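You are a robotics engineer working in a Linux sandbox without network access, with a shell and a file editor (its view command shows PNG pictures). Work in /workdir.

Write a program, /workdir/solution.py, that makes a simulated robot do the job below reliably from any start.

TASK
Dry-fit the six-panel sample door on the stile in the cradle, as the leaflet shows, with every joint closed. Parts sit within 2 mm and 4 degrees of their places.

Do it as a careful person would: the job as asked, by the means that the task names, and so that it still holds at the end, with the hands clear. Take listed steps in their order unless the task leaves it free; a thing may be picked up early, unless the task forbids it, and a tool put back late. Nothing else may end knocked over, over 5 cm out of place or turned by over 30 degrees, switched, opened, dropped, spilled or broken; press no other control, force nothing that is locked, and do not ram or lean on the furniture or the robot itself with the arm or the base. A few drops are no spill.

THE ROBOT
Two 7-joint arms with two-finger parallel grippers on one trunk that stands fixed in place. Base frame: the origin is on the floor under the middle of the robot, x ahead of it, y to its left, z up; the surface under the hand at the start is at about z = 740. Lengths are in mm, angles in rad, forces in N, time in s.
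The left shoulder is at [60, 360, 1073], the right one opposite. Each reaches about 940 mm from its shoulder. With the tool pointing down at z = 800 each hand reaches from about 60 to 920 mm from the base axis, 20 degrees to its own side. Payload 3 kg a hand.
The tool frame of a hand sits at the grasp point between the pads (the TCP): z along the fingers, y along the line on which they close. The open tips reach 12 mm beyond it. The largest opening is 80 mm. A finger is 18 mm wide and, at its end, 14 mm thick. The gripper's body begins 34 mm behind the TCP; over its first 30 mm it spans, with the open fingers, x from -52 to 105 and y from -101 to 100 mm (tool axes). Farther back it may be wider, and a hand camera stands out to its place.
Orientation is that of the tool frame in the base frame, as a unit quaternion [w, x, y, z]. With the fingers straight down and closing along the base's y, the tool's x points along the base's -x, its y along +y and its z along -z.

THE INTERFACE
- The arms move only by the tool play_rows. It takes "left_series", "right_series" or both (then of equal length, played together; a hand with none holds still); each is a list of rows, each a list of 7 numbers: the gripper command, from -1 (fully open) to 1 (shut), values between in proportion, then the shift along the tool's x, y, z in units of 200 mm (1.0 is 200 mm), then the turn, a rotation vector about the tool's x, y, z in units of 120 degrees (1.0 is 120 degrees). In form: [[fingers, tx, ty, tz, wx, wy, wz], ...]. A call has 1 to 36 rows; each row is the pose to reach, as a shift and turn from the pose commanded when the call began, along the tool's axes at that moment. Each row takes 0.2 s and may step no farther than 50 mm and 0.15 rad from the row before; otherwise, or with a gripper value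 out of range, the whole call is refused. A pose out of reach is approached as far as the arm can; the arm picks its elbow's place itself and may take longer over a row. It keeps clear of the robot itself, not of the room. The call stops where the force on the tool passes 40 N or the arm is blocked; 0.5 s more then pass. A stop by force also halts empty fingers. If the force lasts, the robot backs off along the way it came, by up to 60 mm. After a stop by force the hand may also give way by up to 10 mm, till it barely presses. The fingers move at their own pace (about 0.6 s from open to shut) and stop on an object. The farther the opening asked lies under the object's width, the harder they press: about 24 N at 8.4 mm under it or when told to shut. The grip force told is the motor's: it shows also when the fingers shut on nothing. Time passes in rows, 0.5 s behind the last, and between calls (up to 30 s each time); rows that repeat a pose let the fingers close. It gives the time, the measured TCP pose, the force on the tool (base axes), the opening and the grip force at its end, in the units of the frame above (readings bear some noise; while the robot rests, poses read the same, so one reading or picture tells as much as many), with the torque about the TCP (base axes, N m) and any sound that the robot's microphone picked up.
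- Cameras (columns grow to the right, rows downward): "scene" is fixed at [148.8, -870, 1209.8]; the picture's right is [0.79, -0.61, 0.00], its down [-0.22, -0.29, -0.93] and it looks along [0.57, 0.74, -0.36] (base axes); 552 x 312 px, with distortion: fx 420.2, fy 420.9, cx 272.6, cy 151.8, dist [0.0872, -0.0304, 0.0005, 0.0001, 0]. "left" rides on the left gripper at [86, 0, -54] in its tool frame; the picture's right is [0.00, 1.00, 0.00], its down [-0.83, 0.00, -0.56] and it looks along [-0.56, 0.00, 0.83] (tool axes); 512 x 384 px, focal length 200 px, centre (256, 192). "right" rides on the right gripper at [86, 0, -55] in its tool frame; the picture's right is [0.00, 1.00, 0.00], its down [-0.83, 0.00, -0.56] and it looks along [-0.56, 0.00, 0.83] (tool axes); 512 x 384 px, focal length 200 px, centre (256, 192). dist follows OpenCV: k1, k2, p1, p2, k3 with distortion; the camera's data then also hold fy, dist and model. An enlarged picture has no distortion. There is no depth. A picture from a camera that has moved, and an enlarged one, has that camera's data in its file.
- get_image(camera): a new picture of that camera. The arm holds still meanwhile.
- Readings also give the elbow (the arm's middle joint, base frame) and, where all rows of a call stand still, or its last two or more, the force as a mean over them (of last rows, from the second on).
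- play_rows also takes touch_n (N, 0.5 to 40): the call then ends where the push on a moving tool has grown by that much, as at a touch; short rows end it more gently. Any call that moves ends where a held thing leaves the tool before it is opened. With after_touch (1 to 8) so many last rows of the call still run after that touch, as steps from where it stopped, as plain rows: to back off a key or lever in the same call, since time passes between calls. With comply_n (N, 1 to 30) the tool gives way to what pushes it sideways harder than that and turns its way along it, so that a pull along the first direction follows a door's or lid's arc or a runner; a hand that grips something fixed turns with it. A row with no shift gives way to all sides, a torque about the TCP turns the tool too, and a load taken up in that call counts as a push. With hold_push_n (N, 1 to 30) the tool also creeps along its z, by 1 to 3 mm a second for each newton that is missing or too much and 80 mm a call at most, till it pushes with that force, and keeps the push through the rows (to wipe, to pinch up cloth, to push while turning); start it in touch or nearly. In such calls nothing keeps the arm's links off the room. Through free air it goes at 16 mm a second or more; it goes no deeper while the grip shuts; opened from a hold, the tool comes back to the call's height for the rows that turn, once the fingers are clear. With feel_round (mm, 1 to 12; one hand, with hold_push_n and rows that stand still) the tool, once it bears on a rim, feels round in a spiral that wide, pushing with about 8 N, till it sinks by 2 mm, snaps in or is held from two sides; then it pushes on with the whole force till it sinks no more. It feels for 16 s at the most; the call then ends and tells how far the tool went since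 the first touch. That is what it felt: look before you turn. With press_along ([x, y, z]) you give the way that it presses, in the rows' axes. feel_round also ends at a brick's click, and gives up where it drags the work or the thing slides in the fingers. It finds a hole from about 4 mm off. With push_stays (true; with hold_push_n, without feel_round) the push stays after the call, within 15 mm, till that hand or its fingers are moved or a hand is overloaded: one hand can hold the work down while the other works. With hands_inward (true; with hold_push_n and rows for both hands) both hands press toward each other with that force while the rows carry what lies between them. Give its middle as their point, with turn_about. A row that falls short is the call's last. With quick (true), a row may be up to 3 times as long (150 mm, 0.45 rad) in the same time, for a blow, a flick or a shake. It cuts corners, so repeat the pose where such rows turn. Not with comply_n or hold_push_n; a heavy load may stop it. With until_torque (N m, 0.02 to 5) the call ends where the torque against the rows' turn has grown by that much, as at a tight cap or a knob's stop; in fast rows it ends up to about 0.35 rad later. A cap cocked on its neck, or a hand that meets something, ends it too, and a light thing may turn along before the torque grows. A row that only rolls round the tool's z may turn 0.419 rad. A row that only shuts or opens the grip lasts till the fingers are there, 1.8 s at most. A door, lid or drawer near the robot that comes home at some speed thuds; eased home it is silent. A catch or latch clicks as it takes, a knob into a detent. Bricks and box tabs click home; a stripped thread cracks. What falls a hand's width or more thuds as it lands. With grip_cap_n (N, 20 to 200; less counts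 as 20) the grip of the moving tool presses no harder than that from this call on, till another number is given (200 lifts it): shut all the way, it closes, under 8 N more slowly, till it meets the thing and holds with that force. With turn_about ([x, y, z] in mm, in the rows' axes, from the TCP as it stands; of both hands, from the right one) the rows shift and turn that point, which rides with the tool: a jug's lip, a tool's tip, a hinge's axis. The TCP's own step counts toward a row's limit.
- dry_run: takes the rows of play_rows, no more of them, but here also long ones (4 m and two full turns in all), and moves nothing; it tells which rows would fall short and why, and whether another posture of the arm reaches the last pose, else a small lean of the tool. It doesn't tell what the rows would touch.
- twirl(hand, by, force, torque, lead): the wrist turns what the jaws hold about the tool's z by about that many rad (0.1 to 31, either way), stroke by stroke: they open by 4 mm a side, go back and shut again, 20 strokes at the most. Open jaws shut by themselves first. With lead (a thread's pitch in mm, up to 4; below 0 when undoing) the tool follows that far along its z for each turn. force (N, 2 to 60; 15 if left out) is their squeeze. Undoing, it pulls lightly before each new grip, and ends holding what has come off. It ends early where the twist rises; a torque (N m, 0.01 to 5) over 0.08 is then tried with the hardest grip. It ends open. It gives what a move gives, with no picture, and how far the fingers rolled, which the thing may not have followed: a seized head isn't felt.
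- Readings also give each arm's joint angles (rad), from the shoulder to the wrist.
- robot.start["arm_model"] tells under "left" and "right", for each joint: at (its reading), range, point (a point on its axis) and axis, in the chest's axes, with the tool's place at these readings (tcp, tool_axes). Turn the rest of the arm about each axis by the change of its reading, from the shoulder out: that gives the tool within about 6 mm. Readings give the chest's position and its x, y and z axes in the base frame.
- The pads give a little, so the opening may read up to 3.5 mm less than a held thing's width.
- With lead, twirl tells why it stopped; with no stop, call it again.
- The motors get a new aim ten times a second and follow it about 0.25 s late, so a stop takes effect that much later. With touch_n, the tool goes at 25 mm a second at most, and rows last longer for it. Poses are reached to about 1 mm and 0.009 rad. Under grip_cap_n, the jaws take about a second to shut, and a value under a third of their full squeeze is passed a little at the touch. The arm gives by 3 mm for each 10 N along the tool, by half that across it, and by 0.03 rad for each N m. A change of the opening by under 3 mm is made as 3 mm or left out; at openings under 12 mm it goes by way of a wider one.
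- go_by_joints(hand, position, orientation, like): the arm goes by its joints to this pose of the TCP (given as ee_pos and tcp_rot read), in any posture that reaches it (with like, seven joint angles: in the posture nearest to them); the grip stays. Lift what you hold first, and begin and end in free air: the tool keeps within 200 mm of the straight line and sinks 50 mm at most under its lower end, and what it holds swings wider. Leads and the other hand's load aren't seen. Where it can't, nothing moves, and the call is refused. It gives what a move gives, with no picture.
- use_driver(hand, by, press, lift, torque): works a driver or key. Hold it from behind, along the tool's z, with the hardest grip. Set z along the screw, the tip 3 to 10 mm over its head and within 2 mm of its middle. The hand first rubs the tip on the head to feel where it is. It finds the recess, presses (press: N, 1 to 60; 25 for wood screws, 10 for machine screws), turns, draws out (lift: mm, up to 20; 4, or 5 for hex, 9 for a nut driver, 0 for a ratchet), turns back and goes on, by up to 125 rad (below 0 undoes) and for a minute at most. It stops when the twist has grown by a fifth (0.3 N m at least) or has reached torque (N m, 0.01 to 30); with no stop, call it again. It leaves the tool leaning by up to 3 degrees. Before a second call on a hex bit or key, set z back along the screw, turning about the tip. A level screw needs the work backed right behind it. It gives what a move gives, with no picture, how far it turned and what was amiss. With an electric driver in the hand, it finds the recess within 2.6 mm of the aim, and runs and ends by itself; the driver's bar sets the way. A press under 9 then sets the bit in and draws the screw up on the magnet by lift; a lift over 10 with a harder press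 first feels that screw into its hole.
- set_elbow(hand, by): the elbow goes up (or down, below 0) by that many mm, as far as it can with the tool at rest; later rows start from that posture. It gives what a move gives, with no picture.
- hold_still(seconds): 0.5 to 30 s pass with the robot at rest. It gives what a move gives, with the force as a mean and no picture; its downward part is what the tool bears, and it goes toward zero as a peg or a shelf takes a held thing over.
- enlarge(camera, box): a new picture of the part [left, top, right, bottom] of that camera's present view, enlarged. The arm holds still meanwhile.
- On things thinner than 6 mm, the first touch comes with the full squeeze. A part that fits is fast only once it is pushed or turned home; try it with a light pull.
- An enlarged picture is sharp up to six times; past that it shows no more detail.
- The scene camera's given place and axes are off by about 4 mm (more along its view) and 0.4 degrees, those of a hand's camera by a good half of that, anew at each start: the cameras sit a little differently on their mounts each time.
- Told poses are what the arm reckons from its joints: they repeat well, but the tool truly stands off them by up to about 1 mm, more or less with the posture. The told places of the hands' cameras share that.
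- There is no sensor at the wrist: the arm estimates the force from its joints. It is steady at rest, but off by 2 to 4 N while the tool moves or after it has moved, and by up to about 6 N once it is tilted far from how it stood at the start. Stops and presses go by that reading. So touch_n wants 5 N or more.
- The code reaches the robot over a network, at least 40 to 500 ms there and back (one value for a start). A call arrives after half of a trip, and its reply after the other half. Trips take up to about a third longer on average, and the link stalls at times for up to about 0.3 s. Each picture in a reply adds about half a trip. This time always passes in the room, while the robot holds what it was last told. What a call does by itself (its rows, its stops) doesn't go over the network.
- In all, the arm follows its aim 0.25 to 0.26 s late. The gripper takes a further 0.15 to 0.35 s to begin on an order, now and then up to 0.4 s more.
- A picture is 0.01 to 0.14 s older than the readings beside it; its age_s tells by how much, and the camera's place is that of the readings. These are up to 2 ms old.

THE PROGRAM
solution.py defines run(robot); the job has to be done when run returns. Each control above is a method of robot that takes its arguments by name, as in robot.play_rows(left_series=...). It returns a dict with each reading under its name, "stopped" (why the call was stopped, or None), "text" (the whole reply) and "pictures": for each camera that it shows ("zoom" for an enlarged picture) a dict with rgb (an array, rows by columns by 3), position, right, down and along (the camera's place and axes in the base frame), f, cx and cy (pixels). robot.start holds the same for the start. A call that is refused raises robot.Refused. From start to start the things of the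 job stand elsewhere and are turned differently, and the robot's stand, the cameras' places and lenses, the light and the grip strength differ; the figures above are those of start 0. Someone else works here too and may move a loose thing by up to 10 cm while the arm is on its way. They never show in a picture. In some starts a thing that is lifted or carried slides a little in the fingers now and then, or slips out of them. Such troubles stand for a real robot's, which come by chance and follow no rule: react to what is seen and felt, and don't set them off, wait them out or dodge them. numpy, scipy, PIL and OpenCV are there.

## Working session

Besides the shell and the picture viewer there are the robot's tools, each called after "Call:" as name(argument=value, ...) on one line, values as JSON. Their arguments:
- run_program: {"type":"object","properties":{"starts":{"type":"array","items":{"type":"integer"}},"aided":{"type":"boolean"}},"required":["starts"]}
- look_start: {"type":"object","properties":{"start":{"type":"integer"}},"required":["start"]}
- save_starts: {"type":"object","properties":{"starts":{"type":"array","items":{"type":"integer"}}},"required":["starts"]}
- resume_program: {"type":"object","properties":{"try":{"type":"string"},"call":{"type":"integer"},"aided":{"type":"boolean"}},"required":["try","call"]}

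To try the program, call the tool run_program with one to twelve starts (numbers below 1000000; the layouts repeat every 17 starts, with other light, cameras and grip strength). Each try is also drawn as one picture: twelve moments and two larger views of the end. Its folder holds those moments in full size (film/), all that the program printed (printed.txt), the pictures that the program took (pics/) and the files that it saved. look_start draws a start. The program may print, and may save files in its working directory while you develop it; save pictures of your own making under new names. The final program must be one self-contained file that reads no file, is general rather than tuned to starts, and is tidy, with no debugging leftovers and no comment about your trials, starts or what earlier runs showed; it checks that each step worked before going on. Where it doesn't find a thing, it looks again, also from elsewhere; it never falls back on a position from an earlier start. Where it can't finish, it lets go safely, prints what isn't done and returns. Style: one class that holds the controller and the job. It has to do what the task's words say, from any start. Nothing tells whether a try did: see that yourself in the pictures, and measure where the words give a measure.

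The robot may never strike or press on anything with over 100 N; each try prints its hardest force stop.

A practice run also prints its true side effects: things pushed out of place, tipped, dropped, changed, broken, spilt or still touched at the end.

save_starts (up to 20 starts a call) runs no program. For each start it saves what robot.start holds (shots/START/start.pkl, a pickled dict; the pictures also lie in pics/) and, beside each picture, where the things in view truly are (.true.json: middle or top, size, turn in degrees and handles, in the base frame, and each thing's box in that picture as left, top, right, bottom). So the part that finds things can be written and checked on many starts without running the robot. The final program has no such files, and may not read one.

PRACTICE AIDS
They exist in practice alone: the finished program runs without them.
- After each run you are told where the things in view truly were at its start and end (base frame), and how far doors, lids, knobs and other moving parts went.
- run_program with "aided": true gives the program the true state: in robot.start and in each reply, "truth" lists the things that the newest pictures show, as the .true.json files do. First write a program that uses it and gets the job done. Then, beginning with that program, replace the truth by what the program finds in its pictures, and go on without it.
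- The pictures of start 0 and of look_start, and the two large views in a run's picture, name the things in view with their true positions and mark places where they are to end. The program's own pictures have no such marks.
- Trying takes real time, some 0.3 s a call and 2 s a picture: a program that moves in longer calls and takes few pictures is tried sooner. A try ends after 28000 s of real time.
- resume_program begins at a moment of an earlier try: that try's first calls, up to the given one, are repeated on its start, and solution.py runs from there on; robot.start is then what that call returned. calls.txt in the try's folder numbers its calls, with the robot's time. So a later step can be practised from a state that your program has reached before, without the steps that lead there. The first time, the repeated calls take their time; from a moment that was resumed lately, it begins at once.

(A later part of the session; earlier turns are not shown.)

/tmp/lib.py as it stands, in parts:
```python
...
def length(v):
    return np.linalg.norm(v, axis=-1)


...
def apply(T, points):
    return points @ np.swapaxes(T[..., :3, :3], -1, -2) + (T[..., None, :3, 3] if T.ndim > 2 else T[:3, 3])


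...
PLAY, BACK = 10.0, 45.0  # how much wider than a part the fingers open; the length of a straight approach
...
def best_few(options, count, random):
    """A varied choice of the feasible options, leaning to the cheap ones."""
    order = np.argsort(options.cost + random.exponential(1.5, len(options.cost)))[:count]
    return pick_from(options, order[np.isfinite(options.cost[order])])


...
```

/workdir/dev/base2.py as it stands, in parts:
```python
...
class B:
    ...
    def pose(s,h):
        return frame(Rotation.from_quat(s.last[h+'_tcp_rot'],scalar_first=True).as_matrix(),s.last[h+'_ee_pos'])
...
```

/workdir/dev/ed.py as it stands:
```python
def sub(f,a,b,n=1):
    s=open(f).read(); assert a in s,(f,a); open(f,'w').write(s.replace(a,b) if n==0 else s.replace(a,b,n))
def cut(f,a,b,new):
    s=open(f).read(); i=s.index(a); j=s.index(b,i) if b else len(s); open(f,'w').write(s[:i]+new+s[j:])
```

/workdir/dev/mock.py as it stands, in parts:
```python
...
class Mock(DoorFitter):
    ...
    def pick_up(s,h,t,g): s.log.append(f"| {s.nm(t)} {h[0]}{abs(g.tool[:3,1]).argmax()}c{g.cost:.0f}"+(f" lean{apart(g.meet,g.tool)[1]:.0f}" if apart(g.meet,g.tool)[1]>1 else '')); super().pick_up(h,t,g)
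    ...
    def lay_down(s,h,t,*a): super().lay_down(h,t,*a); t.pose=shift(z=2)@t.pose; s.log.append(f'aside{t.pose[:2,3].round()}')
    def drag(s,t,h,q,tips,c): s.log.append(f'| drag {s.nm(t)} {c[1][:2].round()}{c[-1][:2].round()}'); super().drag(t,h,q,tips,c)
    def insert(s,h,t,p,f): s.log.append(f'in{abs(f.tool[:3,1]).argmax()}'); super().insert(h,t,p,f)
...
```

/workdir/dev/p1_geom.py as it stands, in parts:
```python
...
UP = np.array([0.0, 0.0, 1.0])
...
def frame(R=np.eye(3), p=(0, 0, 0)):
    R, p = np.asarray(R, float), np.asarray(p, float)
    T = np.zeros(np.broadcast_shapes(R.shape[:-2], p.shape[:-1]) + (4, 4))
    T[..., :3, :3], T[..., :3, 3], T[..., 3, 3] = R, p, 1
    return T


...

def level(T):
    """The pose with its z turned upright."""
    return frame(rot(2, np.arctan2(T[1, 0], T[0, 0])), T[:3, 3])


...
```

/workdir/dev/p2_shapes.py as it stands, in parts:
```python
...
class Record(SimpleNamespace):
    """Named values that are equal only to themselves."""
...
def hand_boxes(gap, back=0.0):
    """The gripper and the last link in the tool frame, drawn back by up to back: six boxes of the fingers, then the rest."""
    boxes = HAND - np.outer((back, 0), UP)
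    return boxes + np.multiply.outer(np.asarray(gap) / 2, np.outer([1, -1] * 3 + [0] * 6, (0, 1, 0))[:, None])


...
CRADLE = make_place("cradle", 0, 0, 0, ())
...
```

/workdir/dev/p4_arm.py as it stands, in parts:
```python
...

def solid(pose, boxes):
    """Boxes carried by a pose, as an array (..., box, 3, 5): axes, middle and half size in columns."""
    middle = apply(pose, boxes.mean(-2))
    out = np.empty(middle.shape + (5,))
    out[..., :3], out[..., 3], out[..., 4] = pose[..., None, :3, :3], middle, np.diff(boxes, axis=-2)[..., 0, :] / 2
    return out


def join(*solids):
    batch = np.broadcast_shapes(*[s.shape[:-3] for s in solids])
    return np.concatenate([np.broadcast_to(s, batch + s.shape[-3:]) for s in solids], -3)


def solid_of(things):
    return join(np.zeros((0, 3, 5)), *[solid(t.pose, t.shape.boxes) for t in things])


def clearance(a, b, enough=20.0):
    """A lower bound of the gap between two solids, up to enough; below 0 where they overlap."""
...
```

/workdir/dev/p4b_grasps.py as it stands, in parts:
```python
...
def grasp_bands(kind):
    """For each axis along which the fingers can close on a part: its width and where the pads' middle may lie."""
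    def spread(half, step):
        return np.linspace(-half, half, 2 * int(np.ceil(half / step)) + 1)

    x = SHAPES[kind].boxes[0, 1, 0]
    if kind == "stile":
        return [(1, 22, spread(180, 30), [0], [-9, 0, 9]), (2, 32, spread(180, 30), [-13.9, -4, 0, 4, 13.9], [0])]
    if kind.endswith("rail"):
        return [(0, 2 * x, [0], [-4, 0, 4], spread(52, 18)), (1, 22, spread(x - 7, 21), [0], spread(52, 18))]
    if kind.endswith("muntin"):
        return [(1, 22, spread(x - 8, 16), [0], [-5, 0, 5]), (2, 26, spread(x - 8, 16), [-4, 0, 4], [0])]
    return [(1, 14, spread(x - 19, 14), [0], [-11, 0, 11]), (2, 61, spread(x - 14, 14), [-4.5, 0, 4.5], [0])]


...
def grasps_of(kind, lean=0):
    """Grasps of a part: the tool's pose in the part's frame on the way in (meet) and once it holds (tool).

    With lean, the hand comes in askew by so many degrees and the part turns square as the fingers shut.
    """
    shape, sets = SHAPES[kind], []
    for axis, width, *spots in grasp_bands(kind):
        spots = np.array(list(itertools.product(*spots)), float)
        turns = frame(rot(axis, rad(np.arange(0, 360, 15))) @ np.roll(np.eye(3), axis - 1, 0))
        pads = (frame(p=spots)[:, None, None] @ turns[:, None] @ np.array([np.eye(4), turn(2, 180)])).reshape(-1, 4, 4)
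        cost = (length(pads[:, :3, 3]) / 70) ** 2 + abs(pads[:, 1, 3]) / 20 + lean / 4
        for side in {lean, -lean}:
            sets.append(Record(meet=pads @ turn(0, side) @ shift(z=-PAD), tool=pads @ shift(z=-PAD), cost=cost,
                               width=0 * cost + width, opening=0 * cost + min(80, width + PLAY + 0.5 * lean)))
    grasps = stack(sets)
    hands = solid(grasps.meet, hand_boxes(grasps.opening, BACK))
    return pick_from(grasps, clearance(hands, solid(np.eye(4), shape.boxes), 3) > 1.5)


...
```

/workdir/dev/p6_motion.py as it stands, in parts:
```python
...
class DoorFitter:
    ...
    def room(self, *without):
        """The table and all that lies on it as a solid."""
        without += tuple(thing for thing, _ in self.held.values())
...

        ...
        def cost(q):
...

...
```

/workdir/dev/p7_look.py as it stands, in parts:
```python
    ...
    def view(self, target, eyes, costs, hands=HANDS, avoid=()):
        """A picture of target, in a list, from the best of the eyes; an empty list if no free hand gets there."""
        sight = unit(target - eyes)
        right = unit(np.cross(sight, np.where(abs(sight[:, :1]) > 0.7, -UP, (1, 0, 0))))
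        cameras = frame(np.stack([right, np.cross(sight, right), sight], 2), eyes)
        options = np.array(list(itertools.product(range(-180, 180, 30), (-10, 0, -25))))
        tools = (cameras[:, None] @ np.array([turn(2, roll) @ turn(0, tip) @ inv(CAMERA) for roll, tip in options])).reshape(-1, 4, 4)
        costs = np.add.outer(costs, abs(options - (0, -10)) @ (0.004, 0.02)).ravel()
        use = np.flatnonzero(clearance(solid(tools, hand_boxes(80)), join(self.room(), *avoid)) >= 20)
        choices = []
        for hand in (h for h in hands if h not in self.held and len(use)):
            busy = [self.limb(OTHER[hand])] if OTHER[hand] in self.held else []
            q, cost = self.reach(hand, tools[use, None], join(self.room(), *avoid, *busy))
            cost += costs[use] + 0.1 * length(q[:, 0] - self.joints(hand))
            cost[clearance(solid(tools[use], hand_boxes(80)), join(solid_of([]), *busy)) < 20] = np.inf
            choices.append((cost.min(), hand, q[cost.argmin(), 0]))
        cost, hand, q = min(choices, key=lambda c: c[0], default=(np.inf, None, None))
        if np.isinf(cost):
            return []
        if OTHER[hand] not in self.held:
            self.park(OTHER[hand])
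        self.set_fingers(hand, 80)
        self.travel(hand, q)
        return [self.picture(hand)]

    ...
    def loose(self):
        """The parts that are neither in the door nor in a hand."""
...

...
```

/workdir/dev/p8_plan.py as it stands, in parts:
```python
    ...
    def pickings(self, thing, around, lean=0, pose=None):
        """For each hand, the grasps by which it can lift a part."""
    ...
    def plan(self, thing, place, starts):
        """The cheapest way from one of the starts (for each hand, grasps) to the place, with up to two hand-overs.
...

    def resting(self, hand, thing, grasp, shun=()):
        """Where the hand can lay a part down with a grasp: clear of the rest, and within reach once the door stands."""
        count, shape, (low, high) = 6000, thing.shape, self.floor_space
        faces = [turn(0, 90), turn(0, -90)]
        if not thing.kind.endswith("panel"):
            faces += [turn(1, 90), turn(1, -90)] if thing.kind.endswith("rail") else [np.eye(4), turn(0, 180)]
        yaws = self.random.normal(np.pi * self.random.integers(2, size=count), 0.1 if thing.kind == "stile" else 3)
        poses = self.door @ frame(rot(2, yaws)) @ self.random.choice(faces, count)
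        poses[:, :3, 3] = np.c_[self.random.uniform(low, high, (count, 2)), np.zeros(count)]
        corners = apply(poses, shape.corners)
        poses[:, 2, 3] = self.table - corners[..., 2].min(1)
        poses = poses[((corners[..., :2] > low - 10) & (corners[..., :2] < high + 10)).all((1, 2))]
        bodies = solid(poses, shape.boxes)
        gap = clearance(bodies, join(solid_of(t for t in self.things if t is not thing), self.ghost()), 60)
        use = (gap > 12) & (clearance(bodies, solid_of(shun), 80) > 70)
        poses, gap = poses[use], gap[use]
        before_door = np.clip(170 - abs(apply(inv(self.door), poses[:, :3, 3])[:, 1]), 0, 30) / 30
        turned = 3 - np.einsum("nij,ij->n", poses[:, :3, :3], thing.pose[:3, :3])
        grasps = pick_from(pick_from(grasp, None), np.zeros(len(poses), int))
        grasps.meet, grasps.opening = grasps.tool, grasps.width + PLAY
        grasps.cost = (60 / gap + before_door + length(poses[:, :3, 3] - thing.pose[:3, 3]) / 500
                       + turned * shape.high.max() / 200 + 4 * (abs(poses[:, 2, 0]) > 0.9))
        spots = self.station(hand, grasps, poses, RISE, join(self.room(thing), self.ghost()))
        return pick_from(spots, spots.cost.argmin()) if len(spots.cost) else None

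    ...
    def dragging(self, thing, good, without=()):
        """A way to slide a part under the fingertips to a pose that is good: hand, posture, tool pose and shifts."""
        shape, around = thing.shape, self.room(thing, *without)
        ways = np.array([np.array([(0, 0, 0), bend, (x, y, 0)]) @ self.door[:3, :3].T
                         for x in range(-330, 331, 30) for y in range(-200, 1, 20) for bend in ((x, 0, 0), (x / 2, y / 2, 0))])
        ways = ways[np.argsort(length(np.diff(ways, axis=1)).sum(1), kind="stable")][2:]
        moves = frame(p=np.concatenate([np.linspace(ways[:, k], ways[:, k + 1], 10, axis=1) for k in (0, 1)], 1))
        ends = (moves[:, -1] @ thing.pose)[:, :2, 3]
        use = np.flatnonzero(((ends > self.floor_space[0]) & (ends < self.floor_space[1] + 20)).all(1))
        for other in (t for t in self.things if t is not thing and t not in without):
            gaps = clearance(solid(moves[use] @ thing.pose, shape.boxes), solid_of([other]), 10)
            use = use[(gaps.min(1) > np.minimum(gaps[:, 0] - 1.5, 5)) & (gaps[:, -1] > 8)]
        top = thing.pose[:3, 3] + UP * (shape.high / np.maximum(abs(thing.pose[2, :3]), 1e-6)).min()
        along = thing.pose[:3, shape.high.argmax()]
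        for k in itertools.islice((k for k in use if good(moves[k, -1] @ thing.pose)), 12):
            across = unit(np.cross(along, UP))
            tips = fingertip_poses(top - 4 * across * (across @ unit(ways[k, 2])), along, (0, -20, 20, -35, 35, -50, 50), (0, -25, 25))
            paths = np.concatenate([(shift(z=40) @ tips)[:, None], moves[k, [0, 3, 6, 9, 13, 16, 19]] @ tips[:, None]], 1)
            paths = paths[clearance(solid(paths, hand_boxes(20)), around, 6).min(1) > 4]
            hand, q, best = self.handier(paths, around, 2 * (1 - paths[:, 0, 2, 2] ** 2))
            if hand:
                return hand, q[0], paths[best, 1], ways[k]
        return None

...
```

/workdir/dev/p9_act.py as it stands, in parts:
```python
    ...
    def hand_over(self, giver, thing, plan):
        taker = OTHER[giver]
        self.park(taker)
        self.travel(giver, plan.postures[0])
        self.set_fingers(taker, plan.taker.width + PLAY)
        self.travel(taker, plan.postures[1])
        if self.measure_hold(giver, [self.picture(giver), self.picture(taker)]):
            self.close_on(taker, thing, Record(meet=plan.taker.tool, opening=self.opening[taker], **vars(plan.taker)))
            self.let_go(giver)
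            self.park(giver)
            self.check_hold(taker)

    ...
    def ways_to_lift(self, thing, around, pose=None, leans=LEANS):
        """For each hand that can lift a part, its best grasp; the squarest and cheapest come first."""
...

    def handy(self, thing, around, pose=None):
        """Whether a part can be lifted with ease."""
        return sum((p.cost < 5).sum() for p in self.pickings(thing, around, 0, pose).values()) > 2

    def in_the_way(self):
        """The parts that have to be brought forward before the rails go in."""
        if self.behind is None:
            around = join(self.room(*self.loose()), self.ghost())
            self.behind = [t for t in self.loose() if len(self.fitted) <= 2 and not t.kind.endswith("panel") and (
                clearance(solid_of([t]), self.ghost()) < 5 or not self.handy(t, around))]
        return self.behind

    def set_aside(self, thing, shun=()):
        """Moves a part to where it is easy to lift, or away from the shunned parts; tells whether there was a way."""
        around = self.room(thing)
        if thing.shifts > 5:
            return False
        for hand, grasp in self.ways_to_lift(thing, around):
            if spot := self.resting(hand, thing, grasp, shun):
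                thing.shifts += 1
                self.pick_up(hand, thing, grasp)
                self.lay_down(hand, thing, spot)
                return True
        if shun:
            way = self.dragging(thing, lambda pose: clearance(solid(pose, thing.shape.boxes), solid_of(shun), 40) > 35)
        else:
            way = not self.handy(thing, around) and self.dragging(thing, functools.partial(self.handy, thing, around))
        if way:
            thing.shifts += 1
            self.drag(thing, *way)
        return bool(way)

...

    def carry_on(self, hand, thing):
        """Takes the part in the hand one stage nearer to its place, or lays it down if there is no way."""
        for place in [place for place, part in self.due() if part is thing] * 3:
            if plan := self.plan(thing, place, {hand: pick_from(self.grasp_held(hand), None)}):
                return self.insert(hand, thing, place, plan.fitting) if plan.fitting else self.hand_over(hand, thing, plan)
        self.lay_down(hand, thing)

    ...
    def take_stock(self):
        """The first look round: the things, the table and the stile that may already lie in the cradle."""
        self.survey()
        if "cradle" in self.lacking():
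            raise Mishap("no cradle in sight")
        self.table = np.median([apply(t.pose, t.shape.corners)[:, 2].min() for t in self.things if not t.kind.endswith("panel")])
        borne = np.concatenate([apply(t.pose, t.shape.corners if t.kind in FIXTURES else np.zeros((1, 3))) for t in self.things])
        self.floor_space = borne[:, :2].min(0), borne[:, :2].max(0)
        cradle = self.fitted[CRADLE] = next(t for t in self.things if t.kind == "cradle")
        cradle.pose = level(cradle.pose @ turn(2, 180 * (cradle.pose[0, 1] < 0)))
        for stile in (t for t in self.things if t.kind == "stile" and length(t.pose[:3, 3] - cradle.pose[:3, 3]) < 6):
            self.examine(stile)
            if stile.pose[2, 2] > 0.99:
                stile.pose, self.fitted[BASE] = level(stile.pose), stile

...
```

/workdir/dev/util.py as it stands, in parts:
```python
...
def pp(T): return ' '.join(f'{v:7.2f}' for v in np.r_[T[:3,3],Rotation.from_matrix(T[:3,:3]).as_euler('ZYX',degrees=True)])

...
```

```bash
cd /workdir/dev; python3 - <<'E'
from ed import *
sub('p9_act.py','Record(meet=plan.taker.tool, opening=self.opening[taker], **vars(plan.taker))','Record(meet=plan.taker.tool, tool=plan.taker.tool, width=plan.taker.width,\n                                               opening=self.opening[taker])')
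sub('p9_act.py','        return self.behind\n','        return [t for t in self.behind if t in self.loose()]\n')
sub('p9_act.py','self.floor_space = borne[:, :2].min(0), borne[:, :2].max(0)\n        cradle = self.fitted[CRADLE] = next(t for t in self.things if t.kind == "cradle")','cradle = self.fitted[CRADLE] = next(t for t in self.things if t.kind == "cradle")\n        self.floor_space = borne[:, :2].min(0), np.array([cradle.pose[0, 3], borne[:, 1].max()])')
sub('p8_plan.py','(ends < self.floor_space[1] + 20)','(ends < np.maximum(self.floor_space[1], thing.pose[:2, 3]) + 5)')
sub('p8_plan.py','def resting(self, hand, thing, grasp, shun=()):','def resting(self, hand, thing, grasp, shun=NOTHING):')
sub('p8_plan.py','(clearance(bodies, solid_of(shun), 80) > 70)','(clearance(bodies, shun) > 15)')
sub('p4_arm.py','def solid(pose','NOTHING = np.zeros((0, 3, 5))\n\n\ndef solid(pose')
sub('p4_arm.py','join(np.zeros((0, 3, 5)), *[solid','join(NOTHING, *[solid')
sub('p7_look.py','join(solid_of([]), *busy)','join(NOTHING, *busy)')
cut('p9_act.py','    def set_aside','    def carry_on','''    def set_aside(self, thing, shun=NOTHING):
        """Moves a part to where it is easy to lift, or out of the shunned space; tells whether there was a way."""
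        around = self.room(thing)
        if thing.shifts > 5:
            return False
        for hand, grasp in self.ways_to_lift(thing, around):
            if spot := self.resting(hand, thing, grasp, shun):
                thing.shifts += 1
                self.pick_up(hand, thing, grasp)
                self.lay_down(hand, thing, spot)
                return True
        if len(shun):
            way = self.dragging(thing, lambda pose: clearance(solid(pose, thing.shape.boxes), shun) > 15)
        else:
            way = not self.handy(thing, around) and self.dragging(thing, functools.partial(self.handy, thing, around))
        if way:
            thing.shifts += 1
            self.drag(thing, *way)
        return bool(way)

    def unblock(self, thing):
        """Sets aside a neighbour that keeps a part from being lifted or slid out; tells whether there was a way."""
        others = [t for t in self.loose() if t is not thing and not t.kind.endswith("panel")]
        if self.handy(thing, self.room(thing)):
            return False
        around = self.room(thing, *others)
        lifted = join(*solid(frame(p=np.outer((0, 15, 40), UP)) @ thing.pose, thing.shape.boxes))
        needs = [join(lifted, solid(thing.pose @ meet, hand_boxes(opening, BACK)))
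                 for lean in LEANS for picks in self.pickings(thing, around, lean).values()
                 for few in [best_few(picks, 12, self.random)] for meet, opening in zip(few.meet, few.opening)]
        if not self.handy(thing, around) and (
                way := self.dragging(thing, functools.partial(self.handy, thing, around), others)):
            needs.append(join(*solid(frame(p=waypoints(way[3])) @ thing.pose, thing.shape.boxes)))
        blocked = [([t for t in others if clearance(solid_of([t]), need) < 8], need) for need in needs]
        return any(self.set_aside(t, need) for blockers, need in sorted(blocked, key=lambda b: len(b[0]))[:4] for t in blockers)

''')
sub('p8_plan.py','moves = frame(p=np.concatenate([np.linspace(ways[:, k], ways[:, k + 1], 10, axis=1) for k in (0, 1)], 1))','moves = frame(p=waypoints(ways))')
sub('p1_geom.py','def level(T)','''def waypoints(corners):
    """Ten points on each of the two legs between three corners."""
    return np.concatenate([np.linspace(corners[..., k, :], corners[..., k + 1, :], 10, axis=-2) for k in (0, 1)], -2)


def level(T)''')
E
cat > t15.py <<'E'
from mock import *
for L in map(int,sys.argv[1].split(',')):
    m=Mock(L); m.take_stock()
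    for t in m.in_the_way():
        ar=m.room(t); print(L,t.kind,pp(t.pose))
        for lean in (0,10,18,25,32):
            p=m.pickings(t,ar,lean); p0=m.pickings(t,m.room(*m.things),lean)
            print('   lean',lean,{h:(len(v.cost),v.cost.min(initial=99).round(1)) for h,v in p.items() if len(v.cost)},'alone',{h:(len(v.cost),v.cost.min(initial=99).round(1)) for h,v in p0.items() if len(v.cost)})
E
python3 t15.py 5,9,13,12 2>&1 | sed 's/np.float64//g' | grep -v "{} alone {}"
```

```text
5 stile  715.00  100.00  756.00  -90.00    0.00  180.00
   lean 0 {'left': (126, (0.5)), 'right': (62, (0.6))} alone {'left': (155, (0.5)), 'right': (80, (0.6))}
   lean 10 {'left': (89, (3.0)), 'right': (48, (3.1))} alone {'left': (130, (3.0)), 'right': (78, (3.1))}
   lean 18 {'left': (50, (5.4)), 'right': (23, (5.4))} alone {'left': (106, (5.1)), 'right': (70, (5.1))}
   lean 25 {'left': (6, (9.6)), 'right': (2, (12.6))} alone {'left': (26, (8.0)), 'right': (18, (8.0))}
5 stile  883.00  127.00  756.00  -86.00    0.00    0.00
   lean 10 {} alone {'left': (39, (4.2))}
   lean 18 {} alone {'left': (50, (5.4))}
   lean 25 {} alone {'left': (14, (8.1))}
5 lock rail  782.00  354.00  758.00  150.50   18.42  -90.06
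9 stile  751.00  -14.00  756.00  -91.00    0.00 -180.00
   lean 0 {'left': (61, (0.8)), 'right': (77, (0.7))} alone {'left': (95, (0.6)), 'right': (103, (0.5))}
   lean 10 {'left': (56, (3.1)), 'right': (72, (3.1))} alone {'left': (94, (3.1)), 'right': (99, (3.1))}
   lean 18 {'left': (34, (5.1)), 'right': (42, (5.1))} alone {'left': (82, (5.1)), 'right': (88, (5.1))}
   lean 25 {'left': (7, (8.0)), 'right': (8, (8.0))} alone {'left': (21, (8.0)), 'right': (23, (8.0))}
9 stile  878.00  -55.00  756.00  -89.00    0.00    0.00
   lean 10 {} alone {'left': (3, (12.8)), 'right': (13, (9.2))}
   lean 18 {} alone {'left': (12, (10.1)), 'right': (34, (6.4))}
   lean 25 {} alone {'left': (4, (12.9)), 'right': (12, (8.8))}
9 bottom rail  930.00  357.00  751.00 -151.04    0.31  -89.94
13 medium muntin  746.00  -29.00  753.00  -86.00    0.00    0.00
   lean 0 {'left': (34, (0.7)), 'right': (46, (0.7))} alone {'left': (48, (0.5)), 'right': (73, (0.5))}
   lean 10 {'left': (24, (3.3)), 'right': (24, (3.3))} alone {'left': (27, (3.3)), 'right': (32, (3.3))}
13 stile  911.00  136.00  756.00   91.00    0.00    0.00
   lean 18 {} alone {'left': (18, (9.9))}
   lean 25 {} alone {'left': (10, (10.0))}
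13 top rail  830.00  129.00  768.00  -91.11    0.65  -83.97
   lean 0 {'left': (61, (0.5)), 'right': (2, (2.6))} alone {'left': (93, (0.5)), 'right': (4, (1.8))}
12 stile  715.00  150.00  756.00  -90.00    0.00  180.00
   lean 0 {'left': (103, (0.5)), 'right': (37, (0.8))} alone {'left': (165, (0.5)), 'right': (64, (0.8))}
   lean 10 {'left': (130, (3.0)), 'right': (61, (3.1))} alone {'left': (134, (3.0)), 'right': (64, (3.1))}
   lean 18 {'left': (56, (5.0)), 'right': (35, (5.2))} alone {'left': (109, (5.0)), 'right': (56, (5.2))}
   lean 25 {'left': (8, (8.0)), 'right': (8, (8.0))} alone {'left': (26, (8.0)), 'right': (16, (8.0))}
12 long muntin  876.00   63.00  753.00   90.00    0.00    0.00
12 short muntin  914.00  171.00  753.00  102.00    0.00    0.00
12 top rail  877.00  355.00  756.00    7.81   23.93  -90.03
   lean 25 {} alone {'left': (2, (9.5))}
   lean 32 {'left': (10, (9.5))} alone {'left': (65, (8.9))}
```

```bash
cd /workdir/dev; python3 - <<'E'
from ed import *
sub('p4b_grasps.py','[0], [-9, 0, 9]), (2, 32','[0], [-13, -8, 0, 8, 13]), (2, 32')
sub('p4b_grasps.py','[0], [-4, 0, 4], spread(52, 18))','[0], [-8, -4, 0, 4, 8], spread(52, 18))')
sub('p4b_grasps.py','[0], [-5, 0, 5]), (2, 26','[0], [-10, -5, 0, 5, 10]), (2, 26')
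sub('p4b_grasps.py','''        cost = (length(pads[:, :3, 3]) / 70) ** 2 + abs(pads[:, 1, 3]) / 20 + lean / 4
''','''        at, way = pads[:, :3, 3], pads[:, :3, 2]
        reach_in = ((shape.high + at * np.sign(way)) / np.maximum(abs(way), 1e-6)).min(1)
        cost = (length(at) / 70) ** 2 + abs(at[:, 1]) / 20 + np.maximum(7 - reach_in, 0) / 3 + lean / 5
''')
sub('p9_act.py','''        return sum((p.cost < 5).sum() for p in self.pickings(thing, around, 0, pose).values()) > 2''','''        return any(sum((p.cost < 6).sum() for p in self.pickings(thing, around, lean, pose).values()) > 2 for lean in LEANS[:2])''')
sub('p8_plan.py','''        for k in itertools.islice((k for k in use if good(moves[k, -1] @ thing.pose)), 12):''','''        flat = frame(Rotation.align_vectors([UP], [thing.pose[:3, :3] @ thing.pose[2, :3].round()])[0].as_matrix() @ thing.pose[:3, :3], thing.pose[:3, 3])
        flat[2, 3] += self.table - apply(flat, shape.corners)[:, 2].min()
        for k in itertools.islice((k for k in use if good(moves[k, -1] @ flat)), 12):''')
sub('mock.py',"super().drag(t,h,q,tips,c)","super().drag(t,h,q,tips,c); t.pose[:3,:3]=Rotation.align_vectors([UP],[t.pose[:3,:3]@t.pose[2,:3].round()])[0].as_matrix()@t.pose[:3,:3]; t.pose[2,3]+=740-apply(t.pose,t.shape.corners)[:,2].min()")
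E
cat > runmock.sh <<'E'
export OMP_NUM_THREADS=1; cd /workdir/dev
(timeout 560 python3 mock.py $1 $3 > /tmp/a.txt 2>&1 &  timeout 560 python3 mock.py $2 $3 > /tmp/b.txt 2>&1; wait); cat /tmp/a.txt /tmp/b.txt | sed "s/left=\['medium panel', 'long panel', 'short panel'\]/ok/; s/ h-2//g; s/\. */ /g" | cut -c1-${W:-600} | head -50
E
STOPAT=5 bash runmock.sh 0,1,2,3,4,5,6,7,8 9,10,11,12,13,14,15,16
```

```text
L0 9s legs107 ok | stile r1c1 aside[675 -27 ] | drag bottomR [ -0 150 ][-40 150 ] | stile r1c1 aside[ 634 -253 ] | longM r1c1 aside[ 622 -583 ] | drag friezeR [   0 -150 ][   0 -150 ] | drag lockR [0 0 ][-120 -0 ] | lockR l1c3 lean10 aside[633 108 ] | friezeR r1c1 in1 | lockR l1c1 in1 | bottomR l0c1 in0 | topR r0c1 in0
L1 8s legs105 ok | drag medM [-0 90 ][-0 90 ] | stile l1c1 in1 | stile l1c1 aside[687 107 ] | topR l0c1 in0 | friezeR l0c1 in0 | lockR l0c1 in0 | bottomR l1c1 pass pass in1
L2 4s legs65 ok | drag topR [-10 15 ][-20 30 ] | topR l0c6 lean10 aside[621 -51 ] | drag friezeR [-0 30 ][-0 30 ] | friezeR l0c1 in0 | topR l0c1 in0 | lockR l0c1 in0 | bottomR l0c1 in0
L3 5s legs81 ok | drag stile [0 0 ][-20 -0 ] | stile l1c1 aside[ 568 -180 ] | lockR l0c1 in0 | friezeR l0c1 in0 | topR l0c2 in0 | bottomR l0c1 pass pass in1
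L4 4s legs84 ok | lockR l0c2 in0 | topR l0c1 in0 | stile l1c1 aside[555 318 ] | friezeR l0c2 in0 | bottomR l0c1 pass pass in1
L5 12s legs96 ok | drag stile [ -0 120 ][ -0 120 ] | stile l1c5 lean10 in1 | friezeR l0c1 in0 | topR l0c1 in0 | bottomR l0c2 in0 | stile l1c1 aside[584 290 ] | drag lockR [-30 -60 ][ -60 -120 ] | lockR l0c1 in0
L6 6s legs59 ok | lockR l0c1 in0 | bottomR l0c1 in0 | topR r0c1 in0 | stile r1c1 aside[615 104 ] | friezeR r0c4 in0
L7 10s legs55 ok | friezeR l0c1 in0 | topR l0c2 in0 | bottomR l0c1 in0 | drag lockR [0 0 ][-20 -0 ] | lockR l0c1 in0
L8 3s legs72 ok | topR l0c1 in0 | stile r1c1 aside[700 159 ] | friezeR l0c1 in0 | lockR l0c1 in0 | bottomR l0c1 in0
L9 4s legs14 left=['stile'] | stile r1c1 aside[ 559 -375 ] | drag bottomR [0 0 ][-20 -0 ]
L10 3s legs87 ok | stile l1c1 aside[698 160 ] | shortM l1c6 aside[571 75 ] | topR l0c1 in0 | friezeR l0c1 in0 | lockR l0c1 in0 | bottomR l0c2 in0
L11 4s legs72 ok | shortM r1c3 aside[580 -44 ] | drag bottomR [-40 105 ][-80 210 ] | friezeR l0c1 in0 | lockR l0c1 in0 | bottomR l0c2 in0 | topR l1c1 pass in1
L12 23s legs88 ok | stile l1c1 aside[684 179 ] | drag topR [ -0 180 ][ -0 180 ] | drag shortM [ -0 210 ][-20 210 ] | shortM l1c5 lean10 aside[578 113 ] | drag topR [  0 -60 ][  0 -60 ] | friezeR l0c1 in0 | lockR l0c1 in0 | bottomR l0c2 in0 | topR l0c5 lean10 in0
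L13 6s legs112 ok | medM l1c1 aside[630 -75 ] | topR r0c3 aside[ 664 -482 ] | stile l1c12 lean18 pass pass in1 | friezeR l0c1 in0 | lockR l0c1 in0 | bottomR l0c2 in0 | topR r0c1 pass in0
L14 4s legs71 ok | drag friezeR [ -10 -105 ][ -20 -210 ] | friezeR l0c4 in0 | topR l0c1 in0 | bottomR l0c2 in0 | lockR l0c1 in0
L15 4s legs106 ok | stile r1c3 aside[558 172 ] | stile r2c7 pass in1 | bottomR l1c1 in1 | lockR l0c2 in0 | topR l1c1 pass in0 | friezeR l0c1 in0
no free way for the right arm
L16 10s legs143 ok | stile l1c1 pass pass in1 !no free way for the right arm in1 | stile r1c5 lean18 aside[543 -34 ] | friezeR l0c1 in0 | topR l0c1 in0 | lockR l0c1 in0 | bottomR r0c1 pass in0
```

```bash
cd /workdir; ls; ls dev; wc -l dev/p[0-9]*_*.py; cat dev/build.py; cat dev/ed.py; df -h . | tail -1
```

```text
data
dev
lst.py
pics
runs
shots
solution.py
start0
PACK
__pycache__
base.py
base2.py
build.py
data.py
ed.py
kin.py
meas.py
mock.py
mont.py
p1_geom.py
p2_shapes.py
p3_vision.py
p4_arm.py
p4b_grasps.py
p5_find.py
p6_motion.py
p7_look.py
p8_plan.py
p9_act.py
runmock.sh
t1.py
t10.py
t11.py
t12.py
t13.py
t14.py
t15.py
t2.py
t3.py
t4.py
t5.py
t6.py
t7.py
t8.py
t9.py
t_cal.py
top.py
util.py
x1.py
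x2.py
x3.py
xa.py
   96 dev/p1_geom.py
  179 dev/p2_shapes.py
  177 dev/p3_vision.py
  107 dev/p4_arm.py
   76 dev/p4b_grasps.py
  336 dev/p5_find.py
  195 dev/p6_motion.py
  178 dev/p7_look.py
  179 dev/p8_plan.py
  342 dev/p9_act.py
 1865 total
import glob,sys
src=''.join(open(f).read() for f in sorted(glob.glob('/workdir/dev/p[0-9]*_*.py')))
if __name__=='__main__':
    open('/workdir/solution.py','w').write(src+''.join(f"\nexec(compile(open('/workdir/dev/{f}').read(),'{f}','exec'))\n" for f in sys.argv[1:]))
def sub(f,a,b,n=1):
    s=open(f).read(); assert a in s,(f,a); open(f,'w').write(s.replace(a,b) if n==0 else s.replace(a,b,n))
def cut(f,a,b,new):
    s=open(f).read(); i=s.index(a); j=s.index(b,i) if b else len(s); open(f,'w').write(s[:i]+new+s[j:])
/dev/vda        252G  3.3G   78G   5% /
```

```bash
cd /workdir; cat dev/p0*_*.py dev/p1*_*.py dev/p2*_*.py 2>/dev/null
```

```text
"""Dry-fits the six-panel sample door on the stile in the cradle.

Lengths are in mm, angles in rad. A pose is a 4 x 4 matrix. A part's own frame has x along the
stiles, y through the door's thickness and z up, as the part stands in the finished door.
"""
import functools
import itertools
from types import SimpleNamespace

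import cv2
import numpy as np
from scipy.sparse.csgraph import dijkstra
from scipy.spatial import ConvexHull
from scipy.spatial.transform import Rotation

HANDS = ("left", "right")
OTHER = dict(zip(HANDS, HANDS[::-1]))
UP = np.array([0.0, 0.0, 1.0])
rad = np.radians
inv = np.linalg.inv


# ---------------------------------------------------------------- poses

def length(v):
    return np.linalg.norm(v, axis=-1)


def unit(v):
    return v / np.maximum(length(v), 1e-9)[..., None]


def rot(axis, angle):
    """Rotation matrices about the coordinate axis 0, 1 or 2."""
    angle = np.asarray(angle, float)
    i, j = (axis + 1) % 3, (axis + 2) % 3
    R = np.zeros(angle.shape + (3, 3))
    R[..., axis, axis] = 1
    R[..., i, i] = R[..., j, j] = np.cos(angle)
    R[..., j, i] = np.sin(angle)
    R[..., i, j] = -np.sin(angle)
    return R


def frame(R=np.eye(3), p=(0, 0, 0)):
    R, p = np.asarray(R, float), np.asarray(p, float)
    T = np.zeros(np.broadcast_shapes(R.shape[:-2], p.shape[:-1]) + (4, 4))
    T[..., :3, :3], T[..., :3, 3], T[..., 3, 3] = R, p, 1
    return T


def shift(x=0.0, y=0.0, z=0.0):
    return frame(p=(x, y, z))


def turn(axis, degrees):
    return frame(rot(axis, rad(degrees)))


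def from_twist(v):
    return frame(Rotation.from_rotvec(v[3:]).as_matrix(), v[:3])


def to_twist(T):
    return np.r_[T[:3, 3], Rotation.from_matrix(T[:3, :3]).as_rotvec()]


def apply(T, points):
    return points @ np.swapaxes(T[..., :3, :3], -1, -2) + (T[..., None, :3, 3] if T.ndim > 2 else T[:3, 3])


def apart(A, B):
    """Distance and angle in degrees between two poses."""
    v = to_twist(inv(A) @ B)
    return length(v[:3]), np.degrees(length(v[3:]))


def between(A, B, share):
    return A @ from_twist(to_twist(inv(A) @ B) * share)




def waypoints(corners):
    """Ten points on each of the two legs between three corners."""
    return np.concatenate([np.linspace(corners[..., k, :], corners[..., k + 1, :], 10, axis=-2) for k in (0, 1)], -2)


def level(T):
    """The pose with its z turned upright."""
    return frame(rot(2, np.arctan2(T[1, 0], T[0, 0])), T[:3, 3])


def slides(pivot, xs, zs, angles):
    """Moves in the x-z plane of pivot: shifts, and turns about its y."""
    return [pivot @ shift(x, 0, z) @ turn(1, angle) @ inv(pivot) for x, z, angle in itertools.product(xs, zs, angles)]
# ---------------------------------------------------------------- shapes

GROOVE, DEPTH, THICK = 3.6, 6.0, 11.0   # half width and depth of the grooves, half thickness of the frame
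RAILS = {"bottom rail": (56, -171.0, (1,)), "lock rail": (44, -41.0, (-1, 1)),
         "frieze rail": (30, 108.0, (-1, 1)), "top rail": (30, 184.0, (-1,))}   # width, place, grooved sides
BAYS = {"medium": (80, -103.0), "long": (112, 37.0), "short": (46, 146.0)}      # width, place
SLOTS = (-75, 0, 75)   # of the panel holder


def block(*spans):
    """Corners of a box; each span is a half size or a (low, high) pair."""
    return np.array(list(itertools.product(*[s if np.ndim(s) else (-s, s) for s in spans])), float)


def both_sides(points, axis):
    return [points, points * np.where(np.arange(3) == axis, -1, 1)]


def depth_in(planes, points):
    """How deep points lie in the union of convex pieces; below 0 outside."""
    return -(np.einsum("pkj,nj->npk", planes[..., :3], points) + planes[..., 3]).max(2).min(1)


def along_line(a, b, n1, n2):
    """Samples of an edge: place, direction, the normals on both sides and the length each stands for."""
    count = int(np.clip(length(b - a) / 4, 3, 48))
    return np.array([np.r_[a + (k + 0.5) / count * (b - a), unit(b - a), n1, n2, length(b - a) / count]
                     for k in range(count)])


def make_shape(pieces, boxes=None, flips=(), colour=None, marks=()):
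    """A solid of convex pieces with samples of its outer edges.

    flips are the axes of its half-turn symmetries, marks further lines on it (two ends and a normal).
    """
    hulls = [ConvexHull(p) for p in pieces]
    planes = [np.unique(h.equations.round(5) + 0.0, axis=0) for h in hulls]
    most = max(map(len, planes))
    planes = np.array([np.resize(p, (most, 4)) for p in planes])
    samples, lines = [along_line(a, b, n, n) for a, b, n in np.array(marks, float)], []
    for hull in hulls:
        for i, j in ((i, j) for i, near in enumerate(hull.neighbors) for j in near if i < j):
            n1, n2 = hull.equations[[i, j], :3]
            a, b = hull.points[np.intersect1d(hull.simplices[i], hull.simplices[j])]
            if n1 @ n2 > 0.95 or length(b - a) < 4:
                continue
            line = along_line(a, b, n1, n2)
            bare = np.all([depth_in(planes, line[:, :3] + 0.05 * n - 0.2 * unit(other - n * (n @ other))) < 0
                           for n, other in ((n1, n2), (n2, n1))], 0)
            samples.append(line[bare])
            if bare.all() and length(b - a) > 25:
                lines.append((a, b))
    samples = np.concatenate(samples)
    boxes = np.array([(p.min(0), p.max(0)) for p in boxes or pieces])
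    flips = [np.eye(4)] + [turn(axis, 180) for axis in flips]
    alike = [min(tuple(apply(f, line).round(1).ravel()) for f in flips) for ends in np.array(lines) for line in (ends, ends[::-1])]
    return SimpleNamespace(
        planes=planes, boxes=boxes, corners=np.concatenate(pieces), low=boxes[:, 0].min(0), high=boxes[:, 1].max(0), lines=np.reshape(sorted(set(alike)), (-1, 2, 3)),
        at=samples[:, :3], along=samples[:, 3:6], normals=samples[:, 6:12].reshape(-1, 2, 3), span=samples[:, 12],
        flips=flips, colour=colour)


def stile_shape():
    cuts = [-211] + [x + s * (w / 2 - DEPTH + 0.3) for w, x, _ in RAILS.values() for s in (-1, 1)] + [211]
    cheeks = both_sides(block(211, (GROOVE, THICK), 16), 1)
    webs = [block(span, GROOVE, (-5, 16 - DEPTH)) for span in np.reshape(cuts, (-1, 2))]
    pencil = [((x, -THICK, -16), (x, THICK, -16), -UP) for x in cuts[1:-1]]
    pencil += [((x, s * THICK, -16), (x, s * THICK, -7), (0, s, 0)) for x in cuts[1:-1] for s in (-1, 1)]
    return make_shape(cheeks + webs + [block(211, GROOVE, (-16, -5))], [block(211, THICK, 16)], (), "pale", pencil)


def rail_shape(width, grooves):
    half = width / 2
    core = block([s * (half - DEPTH * (s in grooves)) for s in (-1, 1)], GROOVE, 63)
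    tenon = np.r_[block(half - DEPTH, 3.3, 81.4), block(half - DEPTH - 1.6, 1.7, 83)]
    return make_shape(both_sides(block(half, (GROOVE, THICK), 63), 1) + [core, tenon],
                      [block(half, THICK, 63), tenon], (0, 1, 2) if len(grooves) == 2 else (0,), "pale")


def muntin_shape(bay):
    half = bay / 2 - 0.55
    stub = np.r_[block(half + 5, 3, 6), block(half + 4, 2, 7)]
    return make_shape(both_sides(block(half, (GROOVE, THICK), 13), 1) + [block(half, GROOVE, 13 - DEPTH), stub],
                      [block(half, THICK, 13), stub], (0, 1, 2), "pale")


def panel_shape(bay):
    half = bay / 2 + 4.9
    slab = np.r_[block(half, 3, 29), block(half - 1.5, 1.5, 30.5)]
    field = np.r_[block(half - 7, 3, 23.5), block(half - 15.7, 7, 14.6)]
    return make_shape([slab, field], [slab, block(half - 13, 7, 17)], (0, 1, 2), "red")


def cradle_shape():
    jaws = [b for side in both_sides(block((110, 170), (11.5, 31.5), (-16, 3.8)), 0) for b in both_sides(side, 1)]
    stops = both_sides(block((211.6, 224.8), 19.7, (-16, 1.8)), 0)
    return make_shape([block(225, 35.5, (-28, -16))] + jaws + stops, flips=(2,), colour="brown")


def panel_holder_shape():
    walls = [wall + (0, y, 0) for y in SLOTS for wall in both_sides(block(110, (7.4, 15.4), (-6, 14)), 1)]
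    return make_shape([block(110, 95, (-14, -6))] + walls, flips=(2,), colour="brown")


def rail_holder_shape():
    pieces = [block(85, 70, (-14, -6)), block(85, 41.4, (-6, 14))] + both_sides(block(85, (48.6, 70), (-6, 14)), 1)
    return make_shape(pieces, flips=(2,), colour="brown")


def leaflet_shape():
    board = apply(shift(y=-22.8, z=-3.8) @ turn(0, -29.8), block(210, (0, 2), 148.5))
    slices = [block(210, (y, 97), (z, z + 53)) for y, z in zip(np.arange(-97, 30, 26.8), np.arange(-132.5, 132, 53))]
    return make_shape([board], slices, colour="white")


def finger_shape():
    """The edges of a finger that its own camera sees, from the middle of the pad's face."""
    lines = [((7.75, 9.25, 10.55), (8.6, 9.15, -5.25)), ((-8.6, 8, -5.4), (-8.7, 0, -5.15)),
             ((8.7, 7.96, -5.55), (-8.55, 8, -5.4)), ((8.75, 13.9, -5.6), (8.8, 13.8, 8)),
             ((8.4, 16, -6.1), (9.6, 26.4, -24.1)), ((8.2, 8.7, -6.1), (9.5, 19.06, -24.1)),
             ((-8.6, 8.15, -6.1), (-7.4, 13.6, -24.1)), ((7.75, 1, 10.55), (7.75, 9, 10.55))]
    return make_shape([block(1, (4, 5), 1)], marks=[(a, b, (1, 0, 0)) for a, b in lines])


SHAPES = {"finger": finger_shape(), "leaflet": leaflet_shape(), "stile": stile_shape(), "cradle": cradle_shape(),
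          "panel holder": panel_holder_shape(), "rail holder": rail_holder_shape(),
          **{name: rail_shape(width, grooves) for name, (width, _, grooves) in RAILS.items()},
          **{f"{name} muntin": muntin_shape(bay) for name, (bay, _) in BAYS.items()},
          **{f"{name} panel": panel_shape(bay) for name, (bay, _) in BAYS.items()}}


STOCK = {kind: 2 if kind.endswith(("stile", "panel")) else 1 for kind in SHAPES if kind != "finger"}
FIXTURES = ("cradle", "leaflet", "panel holder", "rail holder")


class Record(SimpleNamespace):
    """Named values that are equal only to themselves."""
    __eq__, __ne__, __hash__ = object.__eq__, object.__ne__, object.__hash__


def make_thing(kind, pose):
    return Record(kind=kind, shape=SHAPES[kind], pose=pose, grooves=np.zeros(2), examined=False, shifts=0)


def hand_boxes(gap, back=0.0):
    """The gripper and the last link in the tool frame, drawn back by up to back: six boxes of the fingers, then the rest."""
    boxes = HAND - np.outer((back, 0), UP)
    return boxes + np.multiply.outer(np.asarray(gap) / 2, np.outer([1, -1] * 3 + [0] * 6, (0, 1, 0))[:, None])


HAND = np.array([(p.min(0), p.max(0)) for p in [
    *both_sides(block(9, (0, 14.2), (-7, 12)), 1), *both_sides(block(10, (7, 22), (-18, -7)), 1),
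    *both_sides(block(11, (2, 26), (-34, -18)), 1), block(24, 103, (-105, -32)), block((-54, -22), 19, (-82, -41)),
    block((66, 108), 18, (-84, -41)), block((22, 68), 8, (-98, -64)), block(46, 103, (-147, -103)), block(46, 46, (-255, -145))]])


# ---------------------------------------------------------------- the door

def make_place(kind, x, z, entry, releases, turned=0):
    """Where a part goes, in the frame of the stile in the cradle.

    entry is the height over its seat at which it meets the door, releases those at which it may be let go.
    """
    return Record(kind=kind, seat=shift(x, 0, z) @ turn(0, turned), entry=entry, releases=releases)


def make_steps():
    rails = [make_place(name, x, 79, 20, (0,)) for name, (_, x, _) in RAILS.items()]
    infill = [[make_place(f"{name} {part}", x, z, entry, releases) for name, (_, x) in BAYS.items()]
              for part, z, entry, releases in (("panel", 40.5, 152, (40, 52, 72, 80, 90, 107)),
                                               ("muntin", 78, 97, (28, 34, 42, 52, 62)),
                                               ("panel", 115.5, 77, (0, 8, 16, 24, 29, 36)))]
    return [[make_place("stile", 0, 0, 20, (0, 4, 8))], rails, *infill, [make_place("stile", 0, 158, 20, (0, 6, 12), 180)]]


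CRADLE = make_place("cradle", 0, 0, 0, ())
STEPS = make_steps()
BASE, TOP = STEPS[0][0], STEPS[-1][0]
DOOR_BOX = np.array([[(-214, -14, -16), (214, 14, 180)]], float)
```

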